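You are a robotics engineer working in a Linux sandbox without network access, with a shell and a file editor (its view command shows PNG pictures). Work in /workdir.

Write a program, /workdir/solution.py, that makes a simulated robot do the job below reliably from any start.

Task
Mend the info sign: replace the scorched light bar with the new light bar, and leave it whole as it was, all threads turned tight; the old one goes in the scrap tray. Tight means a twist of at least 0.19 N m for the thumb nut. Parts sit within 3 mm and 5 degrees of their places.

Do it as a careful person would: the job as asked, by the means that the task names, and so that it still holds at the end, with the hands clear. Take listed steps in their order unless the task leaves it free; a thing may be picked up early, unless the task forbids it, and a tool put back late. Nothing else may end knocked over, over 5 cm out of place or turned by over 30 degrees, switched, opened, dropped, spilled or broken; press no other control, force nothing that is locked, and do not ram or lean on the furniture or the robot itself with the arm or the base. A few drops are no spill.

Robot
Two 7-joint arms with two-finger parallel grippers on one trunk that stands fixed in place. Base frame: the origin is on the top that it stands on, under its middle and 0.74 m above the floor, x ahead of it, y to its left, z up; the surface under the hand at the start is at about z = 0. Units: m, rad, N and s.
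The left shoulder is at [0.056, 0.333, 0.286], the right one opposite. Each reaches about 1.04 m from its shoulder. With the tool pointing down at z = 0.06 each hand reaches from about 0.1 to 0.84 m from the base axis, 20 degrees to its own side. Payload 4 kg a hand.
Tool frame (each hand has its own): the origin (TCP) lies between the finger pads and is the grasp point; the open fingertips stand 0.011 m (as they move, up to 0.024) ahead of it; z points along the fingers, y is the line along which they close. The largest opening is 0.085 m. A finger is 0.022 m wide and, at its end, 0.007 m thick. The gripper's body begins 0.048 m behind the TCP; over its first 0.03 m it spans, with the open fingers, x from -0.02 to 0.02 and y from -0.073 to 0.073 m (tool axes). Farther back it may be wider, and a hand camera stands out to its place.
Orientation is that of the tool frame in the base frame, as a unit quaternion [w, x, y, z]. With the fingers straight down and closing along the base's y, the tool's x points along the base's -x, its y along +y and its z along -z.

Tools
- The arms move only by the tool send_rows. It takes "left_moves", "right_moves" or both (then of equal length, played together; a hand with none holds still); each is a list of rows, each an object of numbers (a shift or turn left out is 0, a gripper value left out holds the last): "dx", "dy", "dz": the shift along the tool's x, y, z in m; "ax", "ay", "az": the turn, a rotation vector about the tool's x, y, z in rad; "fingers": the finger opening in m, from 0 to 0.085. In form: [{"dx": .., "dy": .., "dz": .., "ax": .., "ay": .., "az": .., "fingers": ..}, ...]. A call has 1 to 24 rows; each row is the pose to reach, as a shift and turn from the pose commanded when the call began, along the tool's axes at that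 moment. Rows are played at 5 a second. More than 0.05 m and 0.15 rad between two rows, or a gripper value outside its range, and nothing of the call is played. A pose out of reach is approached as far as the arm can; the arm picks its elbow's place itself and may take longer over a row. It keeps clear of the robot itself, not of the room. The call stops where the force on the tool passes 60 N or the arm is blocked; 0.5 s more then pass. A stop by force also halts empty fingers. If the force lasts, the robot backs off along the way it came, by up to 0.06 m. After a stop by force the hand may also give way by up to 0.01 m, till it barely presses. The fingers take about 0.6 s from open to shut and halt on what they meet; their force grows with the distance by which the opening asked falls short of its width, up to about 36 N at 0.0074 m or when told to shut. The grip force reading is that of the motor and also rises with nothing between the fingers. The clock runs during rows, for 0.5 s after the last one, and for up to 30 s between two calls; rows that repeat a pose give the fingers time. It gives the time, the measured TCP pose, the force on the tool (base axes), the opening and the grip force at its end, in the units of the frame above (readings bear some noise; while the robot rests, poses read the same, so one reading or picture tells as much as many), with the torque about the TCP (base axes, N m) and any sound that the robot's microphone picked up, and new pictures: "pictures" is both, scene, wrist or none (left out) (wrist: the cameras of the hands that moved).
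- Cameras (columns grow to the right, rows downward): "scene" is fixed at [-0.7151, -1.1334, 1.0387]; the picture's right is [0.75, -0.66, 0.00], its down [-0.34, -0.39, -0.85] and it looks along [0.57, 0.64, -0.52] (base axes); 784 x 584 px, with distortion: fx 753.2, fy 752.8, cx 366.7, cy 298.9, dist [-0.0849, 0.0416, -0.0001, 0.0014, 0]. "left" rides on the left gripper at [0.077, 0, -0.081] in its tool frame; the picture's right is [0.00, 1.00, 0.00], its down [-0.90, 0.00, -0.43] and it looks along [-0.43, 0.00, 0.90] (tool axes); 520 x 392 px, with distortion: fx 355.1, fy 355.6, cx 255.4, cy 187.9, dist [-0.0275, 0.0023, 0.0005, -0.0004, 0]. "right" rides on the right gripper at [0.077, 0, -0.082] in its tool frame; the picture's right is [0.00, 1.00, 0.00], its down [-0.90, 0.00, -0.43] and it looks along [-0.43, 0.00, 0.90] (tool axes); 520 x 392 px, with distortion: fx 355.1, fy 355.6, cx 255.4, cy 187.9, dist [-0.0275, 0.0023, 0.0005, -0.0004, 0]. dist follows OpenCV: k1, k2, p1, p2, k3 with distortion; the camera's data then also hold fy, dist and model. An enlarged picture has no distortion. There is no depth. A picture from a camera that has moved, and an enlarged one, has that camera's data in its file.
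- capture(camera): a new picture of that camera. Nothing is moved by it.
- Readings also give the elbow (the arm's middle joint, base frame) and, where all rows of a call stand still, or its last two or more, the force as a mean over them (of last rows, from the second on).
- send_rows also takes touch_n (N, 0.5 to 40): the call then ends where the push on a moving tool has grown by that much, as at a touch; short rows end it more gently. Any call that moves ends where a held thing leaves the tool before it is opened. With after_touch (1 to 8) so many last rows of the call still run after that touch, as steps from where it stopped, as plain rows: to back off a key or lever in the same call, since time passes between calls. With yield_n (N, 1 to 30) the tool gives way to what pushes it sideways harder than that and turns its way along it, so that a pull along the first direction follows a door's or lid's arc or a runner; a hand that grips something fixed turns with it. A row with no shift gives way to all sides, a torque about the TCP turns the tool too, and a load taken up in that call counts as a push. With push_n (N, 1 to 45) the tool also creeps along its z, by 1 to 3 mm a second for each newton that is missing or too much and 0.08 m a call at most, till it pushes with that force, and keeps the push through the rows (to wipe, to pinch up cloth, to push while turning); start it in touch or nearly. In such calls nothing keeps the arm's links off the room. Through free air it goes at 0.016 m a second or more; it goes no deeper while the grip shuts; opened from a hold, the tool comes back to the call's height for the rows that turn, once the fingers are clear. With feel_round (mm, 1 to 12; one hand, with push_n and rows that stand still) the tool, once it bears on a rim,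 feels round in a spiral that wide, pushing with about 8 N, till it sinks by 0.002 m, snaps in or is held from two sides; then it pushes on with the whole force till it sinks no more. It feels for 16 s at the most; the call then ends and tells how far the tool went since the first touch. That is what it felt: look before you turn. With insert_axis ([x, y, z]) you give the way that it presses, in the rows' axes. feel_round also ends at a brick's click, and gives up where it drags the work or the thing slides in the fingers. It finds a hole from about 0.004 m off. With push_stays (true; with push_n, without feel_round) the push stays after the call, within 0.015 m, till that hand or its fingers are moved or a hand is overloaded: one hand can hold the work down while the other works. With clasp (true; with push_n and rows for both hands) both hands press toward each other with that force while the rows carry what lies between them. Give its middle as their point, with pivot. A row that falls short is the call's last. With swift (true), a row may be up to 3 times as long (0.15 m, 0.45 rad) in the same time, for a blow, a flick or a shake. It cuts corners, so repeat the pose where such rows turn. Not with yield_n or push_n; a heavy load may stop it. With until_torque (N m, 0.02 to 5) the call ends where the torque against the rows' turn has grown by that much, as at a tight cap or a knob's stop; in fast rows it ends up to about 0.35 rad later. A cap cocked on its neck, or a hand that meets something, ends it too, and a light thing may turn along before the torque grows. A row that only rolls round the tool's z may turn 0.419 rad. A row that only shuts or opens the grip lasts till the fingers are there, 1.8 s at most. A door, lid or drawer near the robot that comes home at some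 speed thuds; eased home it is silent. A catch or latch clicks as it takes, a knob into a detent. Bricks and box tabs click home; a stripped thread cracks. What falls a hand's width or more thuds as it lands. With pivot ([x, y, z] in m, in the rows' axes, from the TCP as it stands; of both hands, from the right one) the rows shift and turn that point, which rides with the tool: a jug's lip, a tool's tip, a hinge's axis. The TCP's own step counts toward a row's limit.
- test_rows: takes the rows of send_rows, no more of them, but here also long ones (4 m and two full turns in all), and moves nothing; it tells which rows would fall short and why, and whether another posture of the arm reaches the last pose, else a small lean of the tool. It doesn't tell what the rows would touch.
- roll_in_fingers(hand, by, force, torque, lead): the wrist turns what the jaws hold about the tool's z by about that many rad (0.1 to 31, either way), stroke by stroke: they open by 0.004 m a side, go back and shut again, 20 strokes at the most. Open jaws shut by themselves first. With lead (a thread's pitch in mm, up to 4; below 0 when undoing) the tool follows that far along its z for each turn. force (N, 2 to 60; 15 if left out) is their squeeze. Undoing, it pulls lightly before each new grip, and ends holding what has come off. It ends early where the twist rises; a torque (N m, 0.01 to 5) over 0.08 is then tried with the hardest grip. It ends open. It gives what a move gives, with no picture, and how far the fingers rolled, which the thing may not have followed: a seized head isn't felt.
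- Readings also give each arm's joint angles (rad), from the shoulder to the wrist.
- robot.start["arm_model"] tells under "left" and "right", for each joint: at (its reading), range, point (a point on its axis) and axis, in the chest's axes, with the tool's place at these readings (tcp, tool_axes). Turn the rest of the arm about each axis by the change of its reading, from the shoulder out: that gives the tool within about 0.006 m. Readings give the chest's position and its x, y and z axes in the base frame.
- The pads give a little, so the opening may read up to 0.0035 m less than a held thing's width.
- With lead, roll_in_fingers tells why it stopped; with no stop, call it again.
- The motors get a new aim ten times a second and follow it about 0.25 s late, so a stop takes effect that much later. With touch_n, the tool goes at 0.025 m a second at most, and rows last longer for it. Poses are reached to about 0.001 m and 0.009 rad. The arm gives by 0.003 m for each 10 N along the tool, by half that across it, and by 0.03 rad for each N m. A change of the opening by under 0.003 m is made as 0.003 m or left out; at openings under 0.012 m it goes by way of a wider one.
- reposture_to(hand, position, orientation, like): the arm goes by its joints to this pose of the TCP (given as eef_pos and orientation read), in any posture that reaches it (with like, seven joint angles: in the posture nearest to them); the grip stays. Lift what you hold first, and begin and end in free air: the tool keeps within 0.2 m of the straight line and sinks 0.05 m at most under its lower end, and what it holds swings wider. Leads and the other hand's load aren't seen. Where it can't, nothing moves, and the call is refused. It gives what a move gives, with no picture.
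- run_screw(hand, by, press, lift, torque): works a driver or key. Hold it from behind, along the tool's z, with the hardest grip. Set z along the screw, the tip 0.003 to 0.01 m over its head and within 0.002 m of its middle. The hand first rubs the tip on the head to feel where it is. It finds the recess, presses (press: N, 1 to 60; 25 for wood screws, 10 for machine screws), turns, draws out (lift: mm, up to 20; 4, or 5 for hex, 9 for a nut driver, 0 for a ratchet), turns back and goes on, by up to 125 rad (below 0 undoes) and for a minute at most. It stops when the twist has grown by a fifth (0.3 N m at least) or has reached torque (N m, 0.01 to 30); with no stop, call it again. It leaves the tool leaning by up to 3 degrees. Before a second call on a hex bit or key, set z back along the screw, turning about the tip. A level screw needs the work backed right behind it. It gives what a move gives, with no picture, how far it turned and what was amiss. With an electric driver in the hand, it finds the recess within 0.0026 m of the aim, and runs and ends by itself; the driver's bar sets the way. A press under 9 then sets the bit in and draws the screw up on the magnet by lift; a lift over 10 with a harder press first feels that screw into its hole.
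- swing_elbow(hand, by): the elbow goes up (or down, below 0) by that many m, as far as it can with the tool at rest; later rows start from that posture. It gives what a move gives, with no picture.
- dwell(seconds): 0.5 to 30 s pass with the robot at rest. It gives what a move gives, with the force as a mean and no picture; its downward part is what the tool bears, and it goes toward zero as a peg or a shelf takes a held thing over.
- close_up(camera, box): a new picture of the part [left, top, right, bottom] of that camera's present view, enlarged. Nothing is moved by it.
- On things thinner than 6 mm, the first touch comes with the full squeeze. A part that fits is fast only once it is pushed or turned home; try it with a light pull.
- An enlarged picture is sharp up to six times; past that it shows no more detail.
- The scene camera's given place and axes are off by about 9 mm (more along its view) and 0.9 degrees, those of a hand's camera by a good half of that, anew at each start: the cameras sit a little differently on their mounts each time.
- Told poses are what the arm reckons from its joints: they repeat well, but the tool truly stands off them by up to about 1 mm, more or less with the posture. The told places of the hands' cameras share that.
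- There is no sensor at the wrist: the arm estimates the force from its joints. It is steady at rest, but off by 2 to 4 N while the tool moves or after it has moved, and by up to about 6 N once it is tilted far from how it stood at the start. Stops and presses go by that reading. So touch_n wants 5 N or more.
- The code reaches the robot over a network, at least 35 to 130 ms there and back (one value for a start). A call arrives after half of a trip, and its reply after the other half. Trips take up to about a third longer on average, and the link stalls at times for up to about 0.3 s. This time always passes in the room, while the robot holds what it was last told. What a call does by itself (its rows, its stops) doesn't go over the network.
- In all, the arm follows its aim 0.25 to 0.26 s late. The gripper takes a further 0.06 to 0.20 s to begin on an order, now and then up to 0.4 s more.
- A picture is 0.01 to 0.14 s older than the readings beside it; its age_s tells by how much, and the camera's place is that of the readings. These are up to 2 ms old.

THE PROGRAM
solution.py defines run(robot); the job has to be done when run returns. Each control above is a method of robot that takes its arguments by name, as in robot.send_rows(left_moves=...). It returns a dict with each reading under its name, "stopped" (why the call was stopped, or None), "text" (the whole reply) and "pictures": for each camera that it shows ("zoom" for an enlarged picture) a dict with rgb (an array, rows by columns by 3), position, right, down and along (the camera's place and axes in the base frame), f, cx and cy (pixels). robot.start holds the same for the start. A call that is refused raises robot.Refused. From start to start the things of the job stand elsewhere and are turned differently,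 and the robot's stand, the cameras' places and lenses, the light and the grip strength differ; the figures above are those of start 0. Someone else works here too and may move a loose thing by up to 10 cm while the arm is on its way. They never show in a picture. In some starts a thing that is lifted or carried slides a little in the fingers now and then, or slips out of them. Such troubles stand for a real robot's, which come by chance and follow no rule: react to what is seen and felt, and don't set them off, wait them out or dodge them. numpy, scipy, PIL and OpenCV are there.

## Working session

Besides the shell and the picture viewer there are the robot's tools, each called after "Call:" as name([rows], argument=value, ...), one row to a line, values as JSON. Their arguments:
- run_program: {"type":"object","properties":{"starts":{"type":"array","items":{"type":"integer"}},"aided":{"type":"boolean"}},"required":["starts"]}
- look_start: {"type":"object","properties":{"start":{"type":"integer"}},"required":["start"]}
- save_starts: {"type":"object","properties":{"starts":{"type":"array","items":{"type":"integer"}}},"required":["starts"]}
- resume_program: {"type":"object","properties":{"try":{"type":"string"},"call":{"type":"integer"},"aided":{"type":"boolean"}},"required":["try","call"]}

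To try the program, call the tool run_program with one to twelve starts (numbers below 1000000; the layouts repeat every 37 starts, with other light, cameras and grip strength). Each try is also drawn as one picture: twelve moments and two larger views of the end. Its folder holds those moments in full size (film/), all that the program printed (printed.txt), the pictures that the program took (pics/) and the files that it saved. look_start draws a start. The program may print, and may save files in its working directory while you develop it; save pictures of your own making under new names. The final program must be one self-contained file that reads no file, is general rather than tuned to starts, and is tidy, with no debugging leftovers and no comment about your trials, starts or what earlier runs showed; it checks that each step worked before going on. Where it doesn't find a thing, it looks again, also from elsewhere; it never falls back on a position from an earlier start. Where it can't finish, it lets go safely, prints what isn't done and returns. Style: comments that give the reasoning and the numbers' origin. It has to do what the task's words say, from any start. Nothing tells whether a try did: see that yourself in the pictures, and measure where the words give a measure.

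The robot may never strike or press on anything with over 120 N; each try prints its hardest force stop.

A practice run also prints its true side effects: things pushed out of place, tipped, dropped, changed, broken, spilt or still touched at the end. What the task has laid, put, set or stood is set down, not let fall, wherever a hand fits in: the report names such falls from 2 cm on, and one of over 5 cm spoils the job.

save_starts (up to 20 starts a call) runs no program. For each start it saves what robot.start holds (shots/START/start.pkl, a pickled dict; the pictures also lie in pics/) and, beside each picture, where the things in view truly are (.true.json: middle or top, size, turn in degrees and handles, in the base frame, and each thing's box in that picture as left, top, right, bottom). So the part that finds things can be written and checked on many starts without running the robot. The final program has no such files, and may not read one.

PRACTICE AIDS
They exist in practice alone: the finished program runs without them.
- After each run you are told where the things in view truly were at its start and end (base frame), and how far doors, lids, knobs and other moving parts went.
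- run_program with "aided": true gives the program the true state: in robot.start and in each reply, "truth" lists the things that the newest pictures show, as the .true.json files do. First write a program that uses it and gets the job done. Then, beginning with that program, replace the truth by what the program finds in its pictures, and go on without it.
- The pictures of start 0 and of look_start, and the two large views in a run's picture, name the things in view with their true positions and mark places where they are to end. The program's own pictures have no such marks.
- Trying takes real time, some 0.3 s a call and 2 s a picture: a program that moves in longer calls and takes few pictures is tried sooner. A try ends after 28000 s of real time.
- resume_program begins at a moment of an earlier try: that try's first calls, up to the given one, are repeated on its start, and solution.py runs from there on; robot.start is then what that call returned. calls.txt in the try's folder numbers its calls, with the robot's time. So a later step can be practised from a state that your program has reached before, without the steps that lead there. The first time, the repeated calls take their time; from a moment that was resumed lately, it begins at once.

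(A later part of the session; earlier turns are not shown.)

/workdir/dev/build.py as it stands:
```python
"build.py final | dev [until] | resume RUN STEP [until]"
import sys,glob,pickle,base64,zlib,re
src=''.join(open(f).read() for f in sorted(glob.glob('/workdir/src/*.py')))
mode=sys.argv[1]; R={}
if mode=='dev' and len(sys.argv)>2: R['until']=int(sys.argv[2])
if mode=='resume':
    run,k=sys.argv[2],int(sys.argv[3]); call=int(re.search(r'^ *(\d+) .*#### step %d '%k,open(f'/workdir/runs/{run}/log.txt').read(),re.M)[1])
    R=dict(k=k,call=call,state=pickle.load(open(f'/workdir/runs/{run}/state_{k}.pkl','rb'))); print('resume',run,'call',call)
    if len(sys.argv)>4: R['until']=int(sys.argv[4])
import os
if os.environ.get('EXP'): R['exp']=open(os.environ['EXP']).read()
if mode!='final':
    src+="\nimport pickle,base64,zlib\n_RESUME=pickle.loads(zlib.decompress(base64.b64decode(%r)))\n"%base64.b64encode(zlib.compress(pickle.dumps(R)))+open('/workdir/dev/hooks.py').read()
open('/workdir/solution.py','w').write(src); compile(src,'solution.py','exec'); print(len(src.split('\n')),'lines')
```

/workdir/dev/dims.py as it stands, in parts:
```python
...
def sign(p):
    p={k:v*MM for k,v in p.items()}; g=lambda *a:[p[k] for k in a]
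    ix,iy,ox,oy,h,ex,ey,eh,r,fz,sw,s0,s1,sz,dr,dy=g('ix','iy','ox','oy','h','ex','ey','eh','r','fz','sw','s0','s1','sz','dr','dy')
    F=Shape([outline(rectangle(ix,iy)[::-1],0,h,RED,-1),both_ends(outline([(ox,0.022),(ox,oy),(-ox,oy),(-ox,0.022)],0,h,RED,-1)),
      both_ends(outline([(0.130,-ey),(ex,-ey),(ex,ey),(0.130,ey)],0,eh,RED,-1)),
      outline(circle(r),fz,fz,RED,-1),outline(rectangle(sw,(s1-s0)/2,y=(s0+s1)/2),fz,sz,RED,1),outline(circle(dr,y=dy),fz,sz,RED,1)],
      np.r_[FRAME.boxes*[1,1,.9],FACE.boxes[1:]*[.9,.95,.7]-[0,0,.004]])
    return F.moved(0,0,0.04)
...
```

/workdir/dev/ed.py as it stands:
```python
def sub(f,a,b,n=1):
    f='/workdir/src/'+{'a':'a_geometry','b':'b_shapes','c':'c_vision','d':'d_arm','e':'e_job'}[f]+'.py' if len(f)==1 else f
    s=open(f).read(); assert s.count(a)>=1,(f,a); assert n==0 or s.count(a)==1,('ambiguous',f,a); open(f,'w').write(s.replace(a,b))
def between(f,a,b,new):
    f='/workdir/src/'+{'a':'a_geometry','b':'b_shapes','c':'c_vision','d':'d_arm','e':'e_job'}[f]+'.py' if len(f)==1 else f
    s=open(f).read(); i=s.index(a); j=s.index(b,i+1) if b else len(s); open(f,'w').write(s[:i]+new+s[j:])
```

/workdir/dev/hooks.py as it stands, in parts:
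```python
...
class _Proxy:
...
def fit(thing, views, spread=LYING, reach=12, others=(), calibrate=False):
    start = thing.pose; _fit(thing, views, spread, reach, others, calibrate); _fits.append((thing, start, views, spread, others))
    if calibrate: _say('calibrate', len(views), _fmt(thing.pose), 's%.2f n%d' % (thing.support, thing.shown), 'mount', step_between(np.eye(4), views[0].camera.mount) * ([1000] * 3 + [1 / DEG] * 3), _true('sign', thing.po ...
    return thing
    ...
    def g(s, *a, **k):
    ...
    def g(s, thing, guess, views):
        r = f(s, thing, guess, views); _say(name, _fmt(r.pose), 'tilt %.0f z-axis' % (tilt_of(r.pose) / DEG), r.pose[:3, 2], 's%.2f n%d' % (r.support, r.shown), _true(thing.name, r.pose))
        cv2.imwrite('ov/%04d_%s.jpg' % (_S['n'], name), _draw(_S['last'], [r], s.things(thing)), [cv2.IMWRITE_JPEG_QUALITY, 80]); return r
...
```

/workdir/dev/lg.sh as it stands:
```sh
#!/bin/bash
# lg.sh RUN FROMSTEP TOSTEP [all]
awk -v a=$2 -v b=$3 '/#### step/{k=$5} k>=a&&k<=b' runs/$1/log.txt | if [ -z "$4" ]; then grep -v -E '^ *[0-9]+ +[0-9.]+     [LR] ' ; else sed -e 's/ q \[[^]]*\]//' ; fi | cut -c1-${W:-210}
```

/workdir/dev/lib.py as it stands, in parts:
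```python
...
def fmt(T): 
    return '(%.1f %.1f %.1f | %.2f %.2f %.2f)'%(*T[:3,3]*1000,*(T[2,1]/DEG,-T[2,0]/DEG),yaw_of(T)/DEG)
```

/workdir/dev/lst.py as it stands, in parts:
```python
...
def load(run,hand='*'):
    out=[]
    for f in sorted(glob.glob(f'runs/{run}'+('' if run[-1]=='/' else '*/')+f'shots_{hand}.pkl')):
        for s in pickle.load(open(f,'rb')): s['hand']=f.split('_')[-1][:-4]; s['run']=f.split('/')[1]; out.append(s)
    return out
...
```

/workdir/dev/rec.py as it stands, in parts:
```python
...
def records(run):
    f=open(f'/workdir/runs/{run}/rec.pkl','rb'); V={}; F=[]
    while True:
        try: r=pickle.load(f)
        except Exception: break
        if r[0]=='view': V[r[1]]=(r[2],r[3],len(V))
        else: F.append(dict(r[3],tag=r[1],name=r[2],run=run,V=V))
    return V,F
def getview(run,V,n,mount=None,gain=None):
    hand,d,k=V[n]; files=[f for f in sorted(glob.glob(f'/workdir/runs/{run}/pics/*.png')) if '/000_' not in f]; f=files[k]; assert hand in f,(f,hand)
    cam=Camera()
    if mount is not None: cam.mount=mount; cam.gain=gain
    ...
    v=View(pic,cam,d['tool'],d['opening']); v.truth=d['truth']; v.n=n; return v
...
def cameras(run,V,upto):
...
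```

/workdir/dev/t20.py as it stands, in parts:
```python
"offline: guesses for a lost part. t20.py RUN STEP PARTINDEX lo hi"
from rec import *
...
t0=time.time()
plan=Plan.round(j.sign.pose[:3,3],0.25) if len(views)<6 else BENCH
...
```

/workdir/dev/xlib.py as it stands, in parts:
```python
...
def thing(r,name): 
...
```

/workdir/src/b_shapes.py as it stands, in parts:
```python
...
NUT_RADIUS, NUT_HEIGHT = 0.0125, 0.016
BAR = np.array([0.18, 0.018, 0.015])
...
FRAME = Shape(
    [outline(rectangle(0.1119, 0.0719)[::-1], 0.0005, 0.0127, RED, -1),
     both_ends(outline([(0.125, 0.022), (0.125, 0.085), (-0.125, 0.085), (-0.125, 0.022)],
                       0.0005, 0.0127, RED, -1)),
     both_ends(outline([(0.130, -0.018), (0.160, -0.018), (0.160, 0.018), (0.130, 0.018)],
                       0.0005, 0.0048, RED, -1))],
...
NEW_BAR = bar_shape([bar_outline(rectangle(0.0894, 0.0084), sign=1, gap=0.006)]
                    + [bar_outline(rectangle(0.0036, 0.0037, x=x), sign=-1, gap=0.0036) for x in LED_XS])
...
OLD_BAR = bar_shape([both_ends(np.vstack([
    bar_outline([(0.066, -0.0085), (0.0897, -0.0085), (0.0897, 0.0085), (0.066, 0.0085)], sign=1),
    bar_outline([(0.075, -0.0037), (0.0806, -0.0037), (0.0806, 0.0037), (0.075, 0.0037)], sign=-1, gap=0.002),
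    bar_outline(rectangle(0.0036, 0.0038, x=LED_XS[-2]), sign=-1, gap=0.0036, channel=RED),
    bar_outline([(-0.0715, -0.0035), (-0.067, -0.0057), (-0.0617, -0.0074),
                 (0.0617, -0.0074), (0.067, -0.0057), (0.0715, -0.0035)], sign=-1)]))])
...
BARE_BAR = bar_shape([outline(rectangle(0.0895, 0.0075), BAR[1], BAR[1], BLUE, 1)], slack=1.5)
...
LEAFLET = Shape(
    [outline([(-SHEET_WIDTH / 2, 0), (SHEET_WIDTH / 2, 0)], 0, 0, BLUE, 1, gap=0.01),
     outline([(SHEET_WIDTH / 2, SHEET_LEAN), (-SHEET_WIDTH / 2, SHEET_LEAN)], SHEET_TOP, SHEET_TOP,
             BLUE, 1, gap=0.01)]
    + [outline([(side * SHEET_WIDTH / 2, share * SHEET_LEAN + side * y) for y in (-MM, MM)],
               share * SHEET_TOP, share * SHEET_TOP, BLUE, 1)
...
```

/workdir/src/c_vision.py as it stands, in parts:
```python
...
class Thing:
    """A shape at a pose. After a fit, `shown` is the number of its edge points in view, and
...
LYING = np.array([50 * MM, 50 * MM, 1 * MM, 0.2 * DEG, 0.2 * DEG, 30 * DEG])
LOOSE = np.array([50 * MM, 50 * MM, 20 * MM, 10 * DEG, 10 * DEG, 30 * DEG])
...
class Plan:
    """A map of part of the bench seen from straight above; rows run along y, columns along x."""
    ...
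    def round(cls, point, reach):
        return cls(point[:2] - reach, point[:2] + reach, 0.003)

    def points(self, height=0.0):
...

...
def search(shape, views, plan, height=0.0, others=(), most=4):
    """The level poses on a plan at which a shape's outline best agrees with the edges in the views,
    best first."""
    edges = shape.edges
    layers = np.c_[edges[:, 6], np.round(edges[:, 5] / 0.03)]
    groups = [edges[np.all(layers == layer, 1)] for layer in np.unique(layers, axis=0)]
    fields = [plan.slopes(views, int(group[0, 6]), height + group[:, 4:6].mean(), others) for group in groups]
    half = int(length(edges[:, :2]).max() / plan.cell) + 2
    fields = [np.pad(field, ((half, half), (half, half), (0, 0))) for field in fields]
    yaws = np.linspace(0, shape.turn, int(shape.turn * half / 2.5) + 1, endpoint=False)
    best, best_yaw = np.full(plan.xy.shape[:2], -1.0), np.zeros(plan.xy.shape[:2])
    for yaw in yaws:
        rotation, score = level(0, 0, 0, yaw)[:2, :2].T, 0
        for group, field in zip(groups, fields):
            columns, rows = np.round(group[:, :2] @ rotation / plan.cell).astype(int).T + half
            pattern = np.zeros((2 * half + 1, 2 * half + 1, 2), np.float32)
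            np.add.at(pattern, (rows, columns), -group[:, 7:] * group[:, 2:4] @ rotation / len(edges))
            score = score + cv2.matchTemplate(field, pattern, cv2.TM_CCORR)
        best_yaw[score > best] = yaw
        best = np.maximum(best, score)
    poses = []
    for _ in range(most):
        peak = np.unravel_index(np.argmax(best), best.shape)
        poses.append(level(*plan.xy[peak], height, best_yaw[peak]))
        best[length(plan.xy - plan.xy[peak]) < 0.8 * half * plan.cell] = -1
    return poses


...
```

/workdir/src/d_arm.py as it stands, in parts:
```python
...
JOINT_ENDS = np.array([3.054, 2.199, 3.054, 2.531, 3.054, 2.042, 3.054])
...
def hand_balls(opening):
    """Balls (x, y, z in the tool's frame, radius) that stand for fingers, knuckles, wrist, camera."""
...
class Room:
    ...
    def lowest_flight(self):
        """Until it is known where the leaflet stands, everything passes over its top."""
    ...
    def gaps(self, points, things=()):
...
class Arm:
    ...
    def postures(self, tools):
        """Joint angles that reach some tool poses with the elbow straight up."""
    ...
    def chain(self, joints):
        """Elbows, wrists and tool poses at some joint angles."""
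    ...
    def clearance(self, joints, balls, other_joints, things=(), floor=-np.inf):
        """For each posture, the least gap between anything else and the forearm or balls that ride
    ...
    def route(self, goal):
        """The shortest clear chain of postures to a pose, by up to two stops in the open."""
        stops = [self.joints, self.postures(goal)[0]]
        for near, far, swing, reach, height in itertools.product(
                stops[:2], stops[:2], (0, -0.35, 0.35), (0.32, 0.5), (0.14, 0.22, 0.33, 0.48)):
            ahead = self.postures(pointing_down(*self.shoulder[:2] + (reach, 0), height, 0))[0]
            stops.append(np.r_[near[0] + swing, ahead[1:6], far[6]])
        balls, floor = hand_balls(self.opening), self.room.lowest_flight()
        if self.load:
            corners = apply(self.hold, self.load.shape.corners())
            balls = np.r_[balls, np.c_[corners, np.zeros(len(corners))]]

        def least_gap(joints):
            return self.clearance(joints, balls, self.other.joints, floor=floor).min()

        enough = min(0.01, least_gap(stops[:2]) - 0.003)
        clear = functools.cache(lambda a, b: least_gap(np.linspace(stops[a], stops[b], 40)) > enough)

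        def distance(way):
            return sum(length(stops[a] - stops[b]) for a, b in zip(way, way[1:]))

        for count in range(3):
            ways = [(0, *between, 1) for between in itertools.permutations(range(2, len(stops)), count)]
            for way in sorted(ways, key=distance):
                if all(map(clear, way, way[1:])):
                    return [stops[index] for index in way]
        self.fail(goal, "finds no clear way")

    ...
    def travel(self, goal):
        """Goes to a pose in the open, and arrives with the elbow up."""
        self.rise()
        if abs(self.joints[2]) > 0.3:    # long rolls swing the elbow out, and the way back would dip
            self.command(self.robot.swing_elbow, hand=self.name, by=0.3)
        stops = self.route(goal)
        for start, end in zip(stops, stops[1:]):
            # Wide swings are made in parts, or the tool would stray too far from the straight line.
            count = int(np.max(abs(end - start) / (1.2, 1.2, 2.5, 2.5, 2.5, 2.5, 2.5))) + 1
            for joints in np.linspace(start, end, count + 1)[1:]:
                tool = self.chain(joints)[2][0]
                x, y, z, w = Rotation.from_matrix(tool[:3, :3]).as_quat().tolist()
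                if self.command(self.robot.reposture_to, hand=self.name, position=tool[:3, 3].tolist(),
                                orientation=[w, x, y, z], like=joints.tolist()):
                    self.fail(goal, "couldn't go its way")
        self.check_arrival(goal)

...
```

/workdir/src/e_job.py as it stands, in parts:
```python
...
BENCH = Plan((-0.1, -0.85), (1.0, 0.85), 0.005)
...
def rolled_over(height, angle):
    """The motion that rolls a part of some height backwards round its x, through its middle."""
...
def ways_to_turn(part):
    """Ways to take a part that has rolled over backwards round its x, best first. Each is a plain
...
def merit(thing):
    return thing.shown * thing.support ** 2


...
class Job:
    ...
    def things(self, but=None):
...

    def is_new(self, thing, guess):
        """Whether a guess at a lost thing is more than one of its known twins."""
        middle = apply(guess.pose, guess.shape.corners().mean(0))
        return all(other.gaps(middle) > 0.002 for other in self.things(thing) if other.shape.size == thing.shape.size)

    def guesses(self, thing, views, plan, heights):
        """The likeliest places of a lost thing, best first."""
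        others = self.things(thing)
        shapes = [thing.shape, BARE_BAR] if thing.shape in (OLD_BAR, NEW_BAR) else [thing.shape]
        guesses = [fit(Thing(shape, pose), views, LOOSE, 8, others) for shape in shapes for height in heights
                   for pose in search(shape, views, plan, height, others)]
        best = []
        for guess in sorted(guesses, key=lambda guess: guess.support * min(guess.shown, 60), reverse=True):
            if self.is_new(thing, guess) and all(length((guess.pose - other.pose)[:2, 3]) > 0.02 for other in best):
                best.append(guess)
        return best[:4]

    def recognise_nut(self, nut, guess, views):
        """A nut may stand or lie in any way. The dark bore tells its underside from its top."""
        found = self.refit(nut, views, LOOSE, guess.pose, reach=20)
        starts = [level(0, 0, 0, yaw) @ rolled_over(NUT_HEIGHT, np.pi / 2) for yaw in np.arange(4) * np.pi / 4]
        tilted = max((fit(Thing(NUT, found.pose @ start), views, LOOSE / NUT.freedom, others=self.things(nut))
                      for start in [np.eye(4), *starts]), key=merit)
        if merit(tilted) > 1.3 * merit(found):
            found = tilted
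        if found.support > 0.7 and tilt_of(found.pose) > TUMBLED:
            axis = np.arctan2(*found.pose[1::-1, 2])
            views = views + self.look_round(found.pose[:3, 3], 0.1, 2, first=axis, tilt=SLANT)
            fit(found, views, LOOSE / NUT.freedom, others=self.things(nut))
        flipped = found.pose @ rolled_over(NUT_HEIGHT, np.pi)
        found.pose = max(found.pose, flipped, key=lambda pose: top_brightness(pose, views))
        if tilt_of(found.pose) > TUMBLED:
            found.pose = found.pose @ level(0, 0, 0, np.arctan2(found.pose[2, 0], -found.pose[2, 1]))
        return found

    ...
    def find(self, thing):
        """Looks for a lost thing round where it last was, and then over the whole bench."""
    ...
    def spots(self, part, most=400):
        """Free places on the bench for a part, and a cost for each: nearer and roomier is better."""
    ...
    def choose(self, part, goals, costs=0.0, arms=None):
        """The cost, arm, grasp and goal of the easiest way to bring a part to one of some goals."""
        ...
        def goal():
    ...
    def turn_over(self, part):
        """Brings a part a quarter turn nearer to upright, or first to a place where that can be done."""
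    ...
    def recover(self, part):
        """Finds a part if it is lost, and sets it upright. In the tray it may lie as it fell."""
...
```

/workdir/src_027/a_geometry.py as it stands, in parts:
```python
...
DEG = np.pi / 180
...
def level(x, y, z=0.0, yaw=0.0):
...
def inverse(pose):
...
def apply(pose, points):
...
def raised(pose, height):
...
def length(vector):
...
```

View /workdir/dev/m.jpg

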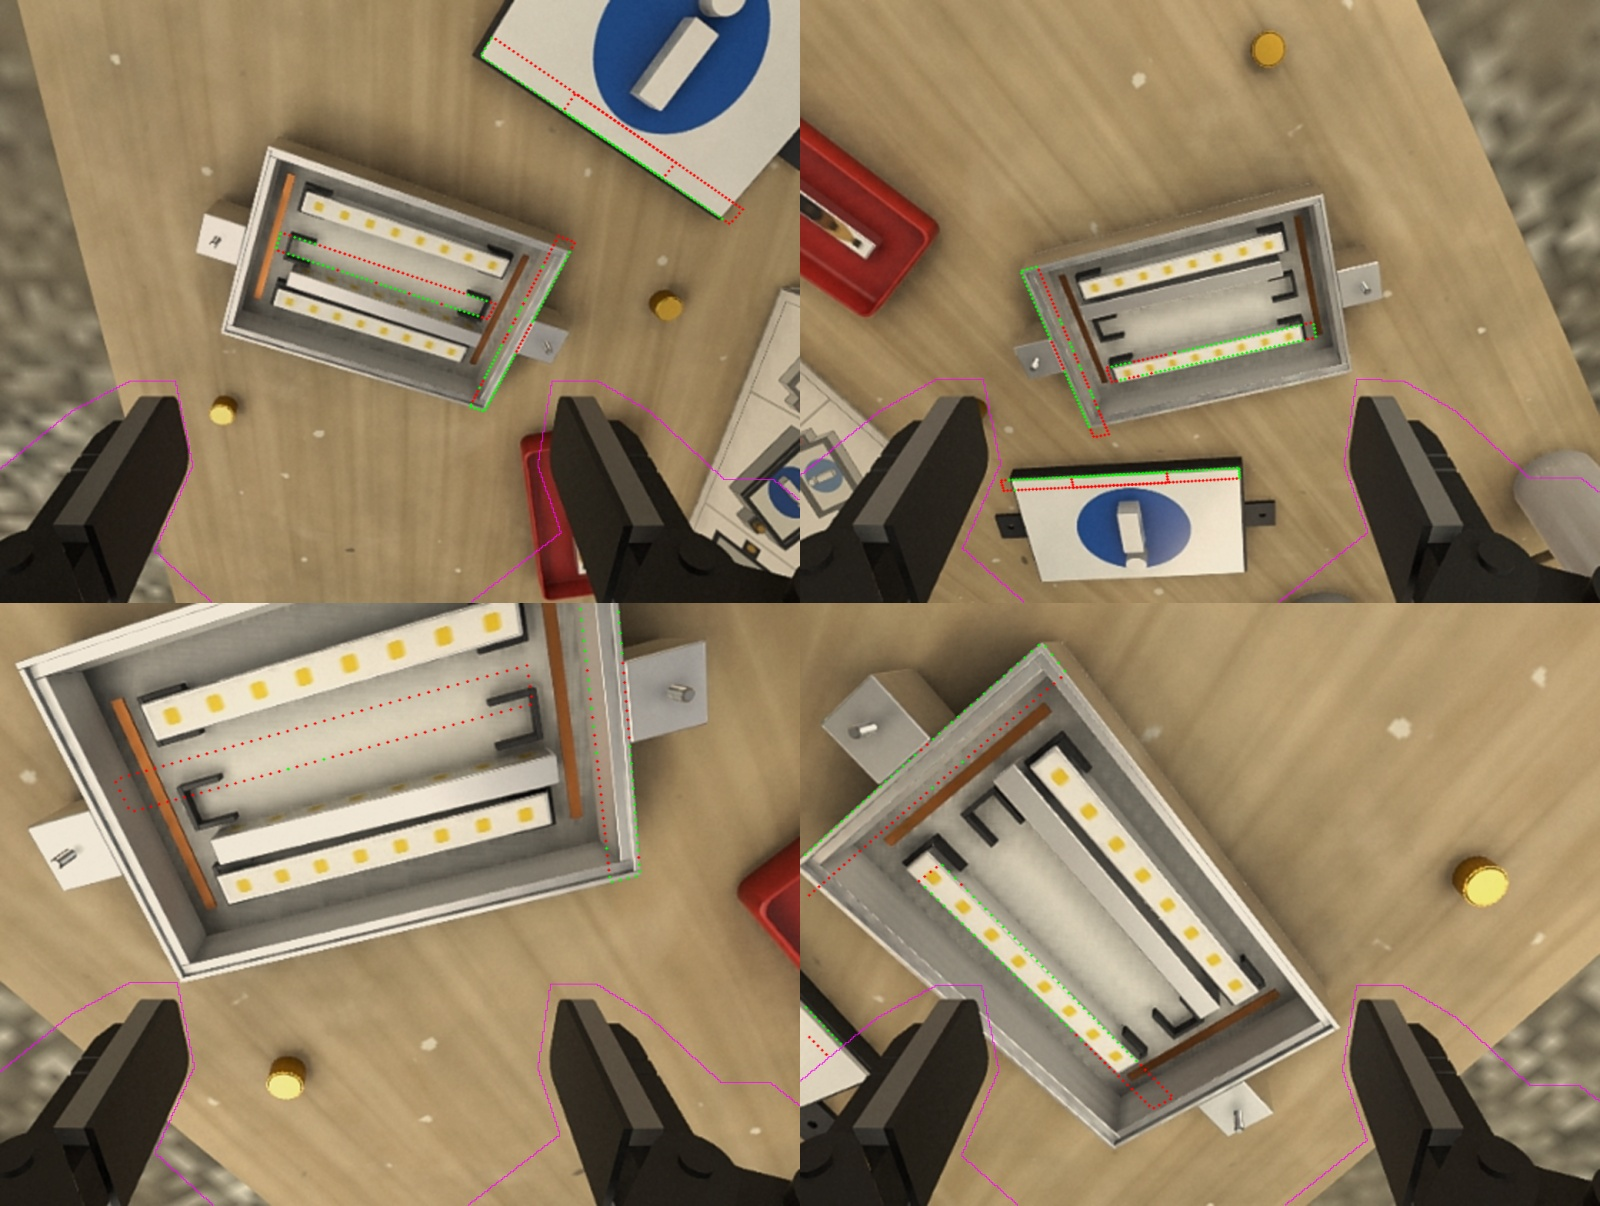

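```bash
cd /workdir && cat > dev/t21.py <<'EOF'
from rec import *
run,k,idx='027_start11',8,9
V,F=records(run); cams=cameras(run,V,244)
st=pickle.load(open(f'/workdir/runs/{run}/state_{k}.pkl','rb'))
class R: start={h + k: v for h in ('left', 'right') for k, v in {'_orientation': [0, 0, 1, 0], '_eef_pos': [0, 0, 0], '_joint angles': [0] * 7, '_contact_force': [0] * 3, '_wrist_torque': [0] * 3, '_grip_width': 0.085}.items()}
j=Job(R); T=[j.sign,j.tray,*j.parts]
for n,t in enumerate(T): t.pose,t.rest,t.lost,t.inside,t.seat=st['things'][n]
part=T[idx]; part.lost=True; O=j.things(part)
true=level(.499,-.127,.005,70.5*DEG)
ns=[n for n in V if 244<=n<=347]; VS={n:getview(run,V,n,*cams[V[n][0]]) for n in ns}
for n,v in VS.items():
    t=fit(Thing(BARE_BAR,true),[v],LYING*(.05,.05,1,1,1,.03),4,O); print(n,'z%.2f'%v.pose[2,3],fmt(t.pose),'%.2f'%t.support,t.shown)
for ns in ([250,253],[256,258],[250,253,256,258]):
  views=[VS[n] for n in ns]
  for cell in (0.003,0.0015):
    t0=time.time(); c=j.sign.pose[:2,3]; plan=Plan(c-0.2,c+0.2,cell)
    G=[fit(Thing(BARE_BAR,p),views,LYING,6,O) for p in search(BARE_BAR,views,plan,0.005,O,8)]
    print(ns,cell,'%.1fs'%(time.time()-t0)); print(*['   %s %.2f %d\n'%(fmt(g.pose),g.support,g.shown) for g in G])
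EOF
python dev/t21.py
```

```text
250 z0.45 (498.4 -124.9 4.8 | 0.00 -0.01 70.11) 1.00 97
253 z0.45 (499.8 -125.3 5.1 | -0.00 0.01 69.83) 0.69 97
256 z0.29 (499.2 -125.4 4.3 | 0.00 -0.01 70.03) 1.00 97
258 z0.29 (499.0 -125.2 4.3 | 0.00 -0.01 69.80) 0.99 97
260 z0.29 (498.8 -125.3 4.3 | 0.00 -0.02 70.00) 1.00 97
265 z0.28 (498.2 -125.5 4.3 | 0.00 -0.01 70.12) 1.00 97
270 z0.29 (498.1 -125.3 4.6 | -0.00 0.00 69.80) 0.92 97
272 z0.29 (499.2 -125.2 4.6 | -0.00 0.02 69.73) 0.98 95
274 z0.29 (499.1 -125.6 4.3 | 0.00 -0.05 70.20) 0.99 87
279 z0.28 (498.2 -126.1 4.7 | 0.00 -0.01 70.06) 1.00 88
281 z0.48 (499.2 -126.0 4.9 | 0.00 0.01 70.51) 0.97 33
283 z0.48 (499.4 -125.3 4.6 | 0.00 0.00 70.07) 1.00 97
285 z0.48 (499.0 -127.0 5.0 | 0.00 -0.00 70.50) 0.00 0
287 z0.48 (499.0 -127.0 5.0 | 0.00 -0.00 70.50) 0.00 0
290 z0.49 (498.7 -125.5 5.1 | 0.00 -0.03 69.86) 1.00 97
292 z0.49 (499.0 -127.0 5.0 | 0.00 -0.00 70.50) 0.00 0
294 z0.49 (499.0 -126.1 5.0 | -0.00 0.02 69.81) 1.00 97
296 z0.49 (498.5 -126.3 4.9 | 0.00 -0.00 69.99) 0.99 97
301 z0.28 (499.0 -127.0 5.0 | 0.00 -0.00 70.50) 0.00 0
303 z0.28 (499.0 -127.0 5.0 | 0.00 -0.00 70.50) 0.00 0
305 z0.28 (499.0 -127.0 5.0 | 0.00 -0.00 70.50) 0.00 0
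307 z0.28 (499.0 -127.0 5.0 | 0.00 -0.00 70.50) 0.00 0
309 z0.28 (499.0 -127.0 5.0 | 0.00 -0.00 70.50) 0.00 0
311 z0.28 (499.0 -127.0 5.0 | 0.00 -0.00 70.50) 0.00 0
314 z0.28 (499.0 -127.0 5.0 | 0.00 -0.00 70.50) 0.00 0
318 z0.45 (498.9 -125.3 4.6 | 0.00 -0.02 69.99) 1.00 97
321 z0.45 (499.6 -125.6 5.1 | -0.00 0.01 69.87) 0.72 97
324 z0.29 (498.7 -125.1 4.4 | 0.00 -0.02 69.97) 1.00 97
329 z0.28 (498.2 -125.5 4.2 | 0.00 -0.02 70.06) 1.00 97
334 z0.29 (498.7 -125.1 4.4 | 0.00 -0.01 69.80) 0.97 97
336 z0.29 (498.9 -125.6 4.2 | 0.00 -0.01 69.79) 0.99 97
338 z0.29 (499.1 -125.4 4.2 | 0.00 -0.03 70.12) 1.00 97
340 z0.29 (499.1 -125.7 4.3 | 0.00 -0.03 69.86) 1.00 97
342 z0.29 (498.5 -125.6 4.6 | 0.00 -0.02 70.00) 1.00 90
347 z0.28 (498.1 -125.2 4.8 | -0.00 0.01 69.81) 1.00 92
[250, 253] 0.003 0.4s
   (516.9 -138.3 2.4 | 0.00 0.06 70.70) 0.99 194
    (430.1 -107.7 1.8 | 0.00 0.05 70.68) 0.91 194
    (329.0 24.1 4.7 | -0.00 0.00 59.84) 0.34 194
    (542.8 -60.2 4.6 | -0.00 -0.00 77.24) 0.31 182
    (485.2 -228.7 3.0 | 0.00 0.07 70.63) 0.46 185
    (403.2 -184.8 2.3 | 0.00 0.08 70.65) 0.59 186
    (457.1 -30.0 2.0 | 0.00 -0.08 70.83) 0.58 180
    (546.2 -300.9 5.0 | -0.00 0.00 174.47) 0.12 194

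[250, 253] 0.0015 1.3s
   (516.9 -138.3 2.4 | 0.00 0.06 70.69) 1.00 194
    (430.1 -107.7 1.7 | 0.00 0.06 70.74) 1.00 194
    (542.7 -60.7 4.6 | -0.00 -0.00 77.08) 0.30 182
    (471.9 -199.0 4.0 | -0.00 0.01 69.63) 0.55 165
    (329.0 24.1 4.7 | -0.00 0.00 59.84) 0.34 194
    (455.9 -30.2 5.0 | 0.00 0.00 70.81) 0.04 76
    (403.1 -184.8 2.3 | 0.00 0.08 70.63) 0.59 186
    (520.9 -296.4 5.0 | -0.00 0.00 -3.41) 0.11 194

[256, 258] 0.003 0.4s
   (517.2 -137.8 3.8 | -0.00 -0.05 70.69) 0.55 194
    (431.5 -107.0 3.4 | -0.00 -0.05 70.68) 0.68 188
    (473.3 -195.6 4.4 | 0.00 0.02 70.14) 0.65 162
    (523.3 -59.3 4.4 | -0.00 -0.01 69.58) 0.63 175
    (458.7 -29.9 3.6 | 0.00 -0.07 70.59) 0.45 140
    (540.8 -285.5 5.0 | 0.00 0.00 2.01) 0.18 168
    (397.0 -205.7 3.5 | 0.00 0.07 70.74) 0.41 160
    (621.6 -237.4 5.0 | 0.00 0.00 6.43) 0.08 194

[256, 258] 0.0015 1.1s
   (498.9 -125.2 4.1 | 0.00 -0.03 69.78) 1.00 194
    (425.9 -123.1 3.4 | -0.00 -0.01 70.70) 0.60 193
    (474.7 -191.7 4.5 | 0.00 0.02 70.14) 0.66 164
    (524.0 -57.4 4.5 | 0.00 -0.01 69.61) 0.63 175
    (451.4 -50.5 3.5 | -0.00 -0.07 70.61) 0.49 159
    (397.0 -205.8 3.5 | 0.00 0.07 70.75) 0.41 160
    (536.9 -286.2 5.0 | -0.00 0.00 2.07) 0.16 168
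    (604.0 -240.4 5.0 | 0.00 -0.00 -0.17) 0.10 181

[250, 253, 256, 258] 0.003 0.6s
   (518.1 -138.4 1.5 | 0.00 0.09 70.70) 1.00 128
    (430.4 -107.4 1.5 | -0.00 -0.02 70.89) 0.93 382
    (329.4 24.7 2.0 | 0.00 -0.04 59.90) 0.33 206
    (485.3 -228.8 3.3 | 0.00 0.05 70.63) 0.40 359
    (543.5 -60.0 3.5 | -0.00 -0.01 75.38) 0.28 362
    (457.8 -31.6 5.0 | -0.00 0.00 73.04) 0.04 115
    (403.1 -184.9 2.1 | 0.00 0.06 70.32) 0.59 353
    (297.3 -30.5 5.0 | -0.00 0.00 59.83) 0.18 195

[250, 253, 256, 258] 0.0015 1.7s
   (499.0 -125.2 3.8 | 0.00 -0.04 69.79) 0.93 388
    (427.6 -118.3 2.7 | 0.00 -0.09 69.99) 0.60 388
    (477.8 -183.0 3.7 | 0.00 0.01 69.86) 0.64 340
    (543.7 -60.4 2.9 | -0.00 -0.04 72.78) 0.33 361
    (455.7 -50.4 5.1 | -0.00 -0.00 80.38) 0.15 337
    (329.4 24.7 2.0 | 0.00 -0.04 59.89) 0.33 206
    (396.2 -205.4 2.3 | 0.00 0.11 70.75) 0.48 346
    (350.3 -105.2 4.5 | -0.00 -0.03 178.38) 0.22 230
```

```bash
cd /workdir && cat > /tmp/e3.py <<'EOF'
import sys; sys.path.insert(0,'/workdir/dev')
from ed import *
sub('c','''        best[length(plan.xy - plan.xy[peak]) < 0.8 * half * plan.cell] = -1
''','''        covered = abs(apply(inverse(poses[-1]), plan.points())[..., :2]) < abs(edges[:, :2]).max(0) + plan.cell
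        best[covered.all(-1)] = -1
''')
sub('c','point[:2] + reach, 0.003)','point[:2] + reach, 0.002)')
sub('e','thing.shown * thing.support ** 2','thing.shown * thing.support ** 4')
sub('e','1.3 * merit(found)','1.7 * merit(found)')
between('e','    def is_new(self','    def recognise_nut(self','''    def is_possible(self, thing, guess):
        """A lost thing can't be in the bench or in something else, such as a twin of it."""
        middles = apply(guess.pose, guess.shape.boxes.mean(1))
        return middles[:, 2].max() > 0 and all(other.gaps(middles).min() > 0 for other in self.things(thing))

    def guesses(self, thing, views, plan, heights):
        """The likeliest places of a lost thing, best first."""
        others = self.things(thing)
        shapes = [thing.shape, BARE_BAR] if thing.shape in (OLD_BAR, NEW_BAR) else [thing.shape]
        guesses = [fit(Thing(shape, pose), views, LOOSE, 6, others) for shape in shapes for height in heights
                   for pose in search(shape, views, plan, height, others, most=8)]
        best = []
        for guess in sorted(guesses, key=merit, reverse=True):
            if self.is_possible(thing, guess) and all(length((guess.pose - other.pose)[:2, 3]) > 0.01 for other in best):
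                best.append(guess)
        return best[:4]

''')
sub('e','self.is_new(','self.is_possible(',0)
EOF
python /tmp/e3.py; python dev/t20.py 027_start11 8 9 244 253 | tail -5; python dev/t20.py 027_start11 8 9 280 297 | tail -5; sed -n 160,215p runs/027_start17/log.txt | grep -v "    [LR] " | cut -c1-200
```

```text
cpu 5.7243077754974365
bare (499.1 -124.9 3.4 | 0.11 -0.00 69.80) 0.85 194
bare (502.0 -143.3 23.4 | -0.15 0.66 70.09) 0.79 194
bare (450.9 -122.4 39.3 | 0.03 -0.53 70.46) 0.78 194
bare (476.1 -131.3 40.0 | 0.06 -0.78 70.19) 0.73 194
cpu 7.1869423389434814
bare (366.0 532.5 46.9 | 0.14 2.40 1.81) 0.87 208
bare (424.0 534.3 44.5 | 0.11 0.73 0.63) 0.85 205
bare (261.2 528.8 51.8 | 0.12 0.99 0.87) 0.82 207
bare (459.6 532.8 46.8 | 0.05 -0.51 -0.17) 0.79 224
 139  409.6 TROUBLE the thumb nut slipped out of the fingers
 141  411.9 == find thumb nut
 145  421.0 == identify thumb nut   
 145  421.0 candidates (-50.8 -0.6 -0.0 | 0.00 0.00 0.00) s0.31 n16 (314.1 -79.5 0.0 | -0.00 0.00 0.00) s0.52 n27 (285.3 -118.7 0.0 | 0.00 -0.00 0.00) s0.48 n25 (-84.4 -39.7 0.0 | 0.00 0.00 -0.00) s0.
 145  421.0 candidates (170.2 16.9 40.0 | 0.00 0.00 0.00) s1.00 n52 (305.0 -36.8 40.0 | -0.00 -0.00 -0.00) s0.73 n38 (283.6 -60.9 40.0 | 0.00 0.00 -0.00) s0.67 n35 (258.9 -93.2 40.0 | 0.00 -0.00 0.00)
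 149  433.2 close thumb nut (164.1 21.5 53.2 | 0.05 -0.07 0.00) d [-6.16  4.53 13.23  0.05 -0.07  0.  ] s0.94 n98 fits 1 TRUE [164.  22.] z51 y97.0 t0
 149  433.2 == unscrew thumb nut
 149  433.2 == take_out thumb nut
 149  433.2 #### step 4 cpu 13
 149  433.2 == take_out frame
 149  433.2 == choose frame  
 149  433.2    choose = 1.846 left (-45.0 -78.5 26.5 | 0.00 -0.00 0.00) (380.0 290.0 0.0 | 0.00 -0.00 60.00)
 149  433.2 == close_in left frame 
 154  451.6 measure sign (278.9 -65.1 0.2 | 0.06 -0.02 -36.74) d [-1.42 -0.5   0.17  0.06 -0.02  0.29] s0.98 n408 fits 1 TRUE [280. -65.] z0 y-37.0 t0
 154  451.6 measure frame (278.9 -65.2 40.2 | 0.05 -0.00 -36.74) d [ 0.02  0.01  0.06  0.05 -0.   -0.  ] s0.96 n296 fits 1 TRUE [280. -65.] z40 y-37.0 t0
 156  452.9 measure frame (278.8 -65.1 40.3 | 0.05 -0.02 -36.75) d [-0.1  -0.02  0.08  0.05 -0.02 -0.01] s0.97 n421 fits 1 TRUE [280. -65.] z40 y-37.0 t0
 159  457.6 == lift left frame
 160  457.6 check_hold frame (278.3 -65.6 40.3 | 0.14 -0.42 -36.68) d [-0.13 -0.67  0.04  0.09 -0.4   0.08] s0.97 n70 fits 1 TRUE [280. -66.] z40 y-37.0 t0
 161  459.1 TROUBLE something is in the way of the left hand
 161  459.1 == park_load left
 161  459.1 == put_down left 
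 161  459.1 == lower left  
 164  464.0 check_hold frame (338.9 309.9 85.0 | -0.07 -1.29 89.92) d [-0.24  1.92 -1.33 -0.31 -1.02 -0.04] s0.96 n67 fits 1 TRUE [340. 311.] z80 y90.0 t2
 166  467.6 check_hold frame (339.7 310.1 11.5 | -0.06 0.95 90.18) d [-0.28 -0.46  0.59  0.02  0.62  0.17] s0.91 n63 fits 1 TRUE [341. 311.] z10 y90.0 t1
 167  470.2    lower = -0.0011
 167  470.2 == let_go left
 173  474.4    let_go =  
 173  474.4 measure frame (340.6 309.7 0.0 | -0.02 0.04 90.09) d [ 0.58 -0.5   0.01 -0.03  0.04  0.07] s0.96 n406 fits 1 TRUE [342. 311.] z0 y90.0 t0
 173  474.4 == take_out frame
 173  474.4 #### step 5 cpu 14
 173  474.4 == take_out face
 173  474.4 == choose face  
 173  474.4    choose = 0.4171 right (-0.0 -15.0 32.0 | 0.00 -0.00 -90.00) (340.6 309.7 13.0 | 0.00 -0.00 -89.91)
```

```bash
cd /workdir && cat > /tmp/e4.py <<'EOF'
import sys; sys.path.insert(0,'/workdir/dev')
from ed import *
between('e','    def is_possible(self','    def guesses(self','''    def is_possible(self, thing, guess):
        """A lost thing can't be in the bench or in something else, such as its twin, and can't float."""
        middles, corners = apply(guess.pose, guess.shape.boxes.mean(1)), apply(guess.pose, guess.shape.corners())
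        others = self.things(thing)
        borne = corners[:, 2].min() < 0.015 or any(other.gaps(corners).min() < 0.03 for other in others)
        return borne and middles[:, 2].max() > 0 and all(other.gaps(middles).min() > 0 for other in others)

''')
EOF
python /tmp/e4.py; python dev/t20.py 027_start11 8 9 280 297 | tail -5; python dev/t20.py 027_start17 3 3 141 145 | tail -7;  python dev/t20.py 027_start17 5 3 174 240 | tail -9
cat > /tmp/x1.py <<'EOF'
nut = job.nuts[0]
nut.pose = nut.pose @ rolled_over(NUT_HEIGHT, np.pi)
job.turn_over(nut); job.find(nut)
nut.pose = nut.pose @ rolled_over(NUT_HEIGHT, np.pi) @ level(0, 0, 0, np.pi)
job.turn_over(nut); job.find(nut)
job.recover(nut)
bar = job.new_bar
bar.pose = bar.pose @ rolled_over(BAR[2], np.pi)
job.turn_over(bar); job.find(bar)
bar.pose = bar.pose @ rolled_over(BAR[2], np.pi) @ level(0, 0, 0, np.pi)
job.turn_over(bar); job.find(bar)
job.recover(bar)
EOF
EXP=/tmp/x1.py python dev/build.py resume 027_start0 3 2
```

```text
cpu 7.019432544708252
bare (870.8 528.2 15.3 | 0.06 0.65 -1.86) 0.69 97
 (383.2 560.6 9.3 | -0.02 0.88 0.72) 0.46 258
 (357.0 555.5 16.5 | -0.06 1.33 1.05) 0.45 262
 (270.6 557.6 13.3 | -0.00 1.05 0.91) 0.43 276
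thumb nut [0.164, 0.022, 0.059] [0.051, 0.067] 97.0 0
thumb nut [0.282, -0.27, 0.008] [0.0, 0.016] 0.0 0
cpu 1.493983268737793
 (163.5 21.6 54.0 | -0.00 -0.00 -0.00) 0.95 110
 (258.7 -237.3 36.1 | 0.00 0.00 -0.00) 0.50 110
 (286.8 -238.1 35.1 | 0.00 -0.00 0.00) 0.50 110
 (66.6 2.8 -5.8 | -0.00 0.00 0.00) 0.25 110
thumb nut
[178, 180, 184, 188, 190, 195, 197, 199, 201, 203, 205, 209, 213, 215, 219, 221, 226, 228, 230, 233, 235, 239]
thumb nut [0.34, 0.167, 0.013] [0.005, 0.021] -141.0 0
thumb nut [0.282, -0.27, 0.008] [0.0, 0.016] 0.0 0
cpu 4.0248939990997314
 (376.4 309.1 21.5 | -0.00 -0.00 -0.00) 0.61 220
 (287.7 -285.2 16.6 | -0.00 -0.00 -0.00) 0.74 77
 (339.4 165.4 4.7 | -0.00 -0.00 -0.00) 0.66 74
 (573.3 -198.3 -0.2 | 0.00 0.00 -0.00) 0.44 55
resume 027_start0 call 109
1782 lines
```

Call:
resume_program(try="027_start0", call=109, aided=true)

```text
start 0: the program ran to its end; ended at 335 s after 13 calls; force stops 0; side effects: is nut1 is still touched; picture: runs/028_start0/film.png
truly, at the start (base frame, m): sign housing middle [0.325, 0.187, 0.027], turned -32.0 degrees; new light bar middle [0.279, -0.077, 0.008], turned -74.0 degrees; sign face middle [0.325, 0.187, 0.047], turned -32.0 degrees; sign frame middle [0.325, 0.187, 0.047], turned -32.0 degrees; thumb nut middle [0.202, 0.265, 0.053], turned -32.0 degrees; thumb nut middle [0.447, 0.109, 0.053], turned -32.0 degrees; scrap top [0.348, -0.393, 0.004], turned 7.0 degrees; repair leaflet middle [0.66, -0.216, 0.133], turned -104.0 degrees; scrap tray middle [0.348, -0.393, 0.014], turned 7.0 degrees
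truly, at the end (base frame, m): sign housing middle [0.324, 0.188, 0.027], turned -32.0 degrees; new light bar middle [0.279, -0.077, 0.008], turned -74.0 degrees; sign face middle [0.325, 0.188, 0.047], turned -32.0 degrees; sign frame middle [0.324, 0.188, 0.047], turned -32.0 degrees; thumb nut middle [0.202, 0.265, 0.053], turned -32.0 degrees; thumb nut middle [0.462, -0.031, 0.092], turned -2.0 degrees; scrap top [0.348, -0.393, 0.004], turned 7.0 degrees; repair leaflet middle [0.66, -0.216, 0.133], turned -104.0 degrees; scrap tray middle [0.348, -0.393, 0.014], turned 7.0 degrees
   try: _run(p)
         ~~~~^^^
  File "solution.py", line 1643, in run
    if not job.carry_out(step):
           ~~~~~~~~~~~~~^^^^^^
  File "solution.py", line 1767, in _carry2
    if _S['k'] == _RESUME.get('k') and _RESUME.get('exp'): exec(_RESUME['exp'], dict(globals(), job=s))
                                                           ~~~~^^^^^^^^^^^^^^^^^^^^^^^^^^^^^^^^^^^^^^^^
  File "<string>", line 3, in <module>
  File "solution.py", line 1715, in g
    try: r = f(s, *a, **k)
             ~^^^^^^^^^^^^
  File "solution.py", line 1404, in turn_over
    self.lower(arm, goal)
    ~~~~~~~~~~^^^^^^^^^^^
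  File "solution.py", line 1715, in g
    try: r = f(s, *a, **k)
             ~^^^^^^^^^^^^
  File "solution.py", line 1328, in lower
    arm.travel(tool(max(CRUISE - goal()[2, 3], 0.045)))
    ~~~~~~~~~~^^^^^^^^^^^^^^^^^^^^^^^^^^^^^^^^^^^^^^^^^
  File "solution.py", line 785, in travel
    stops = self.route(goal)
  File "solution.py", line 716, in route
    self.fail(goal, "finds no clear way")
    ~~~~~~~~~^^^^^^^^^^^^^^^^^^^^^^^^^^^^
  File "solution.py", line 761, in fail
    raise Trouble(f"the {self.name} arm {how}")
<run_path>.Trouble: the right arm finds no clear way
```

```bash
cd /workdir && W=260 dev/lg.sh 028_start0 3 9 all | head -30; cat > dev/t22.py <<'EOF'
from rec import *
run,k='027_start0',3
st=pickle.load(open(f'/workdir/runs/{run}/state_{k}.pkl','rb'))
class R: start={h + k: v for h in ('left', 'right') for k, v in {'_orientation': [0, 0, 1, 0], '_eef_pos': [0, 0, 0], '_joint angles': [0] * 7, '_contact_force': [0] * 3, '_wrist_torque': [0] * 3, '_grip_width': 0.085}.items()}
j=Job(R); T=[j.sign,j.tray,*j.parts]
for n,t in enumerate(T): t.pose,t.rest,t.lost,t.inside,t.seat=st['things'][n]
j.room.leaflet=Thing(LEAFLET,st['leaflet']); j.lay_by=Thing(FRAME,st['lay_by']); j.bench=np.unpackbits(st['bench'])[:BENCH.xy[..., 0].size].reshape(BENCH.xy.shape[:2]) > 0
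nut=j.nuts[0]; nut.pose=nut.pose@rolled_over(NUT_HEIGHT,np.pi); nut.lost=True
block,tipped=next(ways_to_turn(nut)); spots,costs=j.spots(block); c,arm,hold,goal=j.choose(block,spots@tipped,costs)
a,b=block.pose@hold,goal@hold; print(c,arm.name,a,b,arm.postures(a),arm.postures(b))
qa,qb=arm.postures(raised(a,0.085))[0],arm.postures(raised(b,0.072))[0]
Q=np.linspace(qa,qb,12); balls=hand_balls(0.025)
print(qa,qb,1000*arm.clearance(Q,balls,arm.other.resting,floor=0.068)); print(arm.chain(Q)[2][:,:3,3])
EOF
python dev/t22.py
```

```text
 109    0.0 #### step 3 cpu 1
 109    0.0 == turn_over thumb nut
 109    0.0 == choose thumb nut  
 109    0.0    choose = 0.3079 right (-0.0 11.0 20.3 | 0.00 -28.65 -90.00) (460.0 -30.0 12.5 | 57.30 -0.00 -90.00)
 109    0.0 == close_in right thumb nut 
 110  319.1     L repo   -> (509.8 419.6 310.1 | 0.47 -0.02 -146.65) F [-0.3 -0.2  0. ] Tz -0.03 w 0.0851  
 111  322.2     L repo   -> (199.5 619.4 450.2 | -0.01 0.16 -93.56) F [ 1.9  0.5 -1.1] Tz -0.08 w 0.0851  
 112  324.7     R repo   -> (487.3 -419.9 300.1 | -5.63 -13.33 123.66) F [-2.4 -0.8  0.4] Tz 0.06 w 0.0851  
 113  327.1     R repo   -> (468.2 -36.8 127.5 | 0.06 -28.36 135.25) F [-0.5 -2.1  1. ] Tz -0.02 w 0.0851  
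 115  328.3     R send 2x{'dx': 0.0322, 'dy': 0.0002, 'dz': 0.0556, 'ax': 0.0008, 'ay': -0.0057, 'az': -0.0006}  -> (468.0 -37.4 64.6 | -0.01 -29.04 135.32) F [-0.8 -0.7  2.1] Tz 0.06 w 0.0851  
 117  329.8     R send 1x{'fingers': 0.037}  -> (467.9 -37.9 64.4 | 0.03 -28.81 135.21) F [-0.6 -0.6  0.7] Tz 0.1 w 0.0368  
 118  331.9     R send 1x{'dx': 0.0181, 'dy': -0.0008, 'dz': 0.0313, 'ay': 0.0034, 'az': -0.0012} {'touch_n': 8} -> (468.4 -37.0 27.7 | -0.02 -28.96 135.16) F [-1.3 -1.6  0.7] Tz -0.14 w 0.0368  
 119  333.0     R send 1x{'fingers': 0.0}  -> (468.4 -37.1 27.9 | -0.02 -28.96 135.16) F [-1.3 -1.6  1.4] Tz -0.11 w 0.0243  
 119  333.0 == lift right thumb nut
 121  334.4     R send 1x{'dx': -0.0081, 'dz': -0.0138} {'touch_n': 8} -> (468.7 -36.8 44.1 | 0.03 -28.81 135.21) F [-2.3 -1.  -0.4] Tz -0.01 w 0.0243  
 121  334.4 == lower right 
 122  335.4     R send 2x{'dx': -0.0346, 'dz': -0.0595}  -> (468.5 -37.0 112.4 | 0.03 -28.81 135.21) F [-2.3 -0.4 -1. ] Tz -0.04 w 0.0243  
 122  335.4 TROUBLE the right arm finds no clear way
 122  335.4 CRASH Traceback (most recent call last):
  File "solution.py", line 1779, in run
    try: _run(p)
         ~~~~^^^
  File "solution.py", line 1643, in run
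    if not job.carry_out(step):
           ~~~~~~~~~~~~~^^^^^^
  File "solution.py", line 1767, in _carry2
    if _S['k'] == _RESUME.get('k') and _RESUME.get('exp'): exec(_RESUME['exp'], dict(globals(), job=s))
                                                           ~~~~^^^^^^^^^^^^^^^^^^^^^^^^^^^^^^^^^^^^^^^^
  File "<string>", line 3, in <module>
  File "solution.py", line 1715, in g
0.30788081077587304 right [[ 0.62 -0.7  -0.36  0.47]
 [-0.61 -0.71  0.35 -0.04]
 [-0.5  -0.   -0.87  0.03]
 [ 0.    0.    0.    1.  ]] [[ 0.5  -0.    0.87  0.44]
 [-0.   -1.   -0.   -0.03]
 [ 0.87  0.   -0.5   0.02]
 [ 0.    0.    0.    1.  ]] [[ 0.34  0.95  0.    1.47 -0.55  1.04 -0.76]] [[ 1.21  1.07  0.    2.23 -1.14 -1.11 -0.16]]
[ 0.34  0.81  0.    1.44 -0.51  1.19 -0.86] [ 1.21  0.85  0.    2.28 -1.22 -1.04  0.02] [ 20.47  -8.7  -34.24 -56.19 -74.11 -87.07 -95.65 -96.61 -88.   -68.32 -36.56   7.46]
[[ 0.47 -0.04  0.11]
 [ 0.47  0.01  0.09]
 [ 0.47  0.04  0.06]
 [ 0.46  0.07  0.04]
 [ 0.46  0.08  0.02]
 [ 0.46  0.08  0.01]
 [ 0.45  0.08  0.  ]
 [ 0.45  0.07  0.  ]
 [ 0.45  0.05  0.01]
 [ 0.45  0.02  0.03]
 [ 0.44 -0.01  0.06]
 [ 0.44 -0.03  0.1 ]]
```

```bash
cd /workdir && cat > /tmp/e5.py <<'EOF'
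import sys; sys.path.insert(0,'/workdir/dev')
from ed import *
sub('d','''        balls, floor = hand_balls(self.opening), self.room.lowest_flight()
''','''        over_ends = self.postures([raised(end, height) for end in (self.pose, goal) for height in (0.08, 0.2)])
        stops += [joints for joints in over_ends if np.all(abs(joints) < JOINT_ENDS - 0.05) and joints[3] > 0.2]
        balls, floor = hand_balls(self.opening), self.room.lowest_flight()
''')
sub('d','(1.2, 1.2, 2.5, 2.5, 2.5, 2.5, 2.5)','(1.2, 1.2, 2.5, 2.5, 1.5, 0.8, 2.5)')
EOF
python /tmp/e5.py; cat >> dev/t22.py <<'EOF'
arm.joints=qa; arm.pose=raised(a,0.085); arm.other.joints=arm.other.resting; arm.opening=0.025
print(np.array(arm.route(raised(b,0.072))))
EOF
python dev/t22.py | tail -4; EXP=/tmp/x1.py python dev/build.py resume 027_start0 3 2
```

```text
[[ 0.34  0.81  0.    1.44 -0.51  1.19 -0.86]
 [ 0.34  0.7   0.    1.35 -0.48  1.36 -0.95]
 [ 1.21  0.6   0.    2.28 -1.38 -0.97  0.3 ]
 [ 1.21  0.85  0.    2.28 -1.22 -1.04  0.02]]
resume 027_start0 call 109
1784 lines
```

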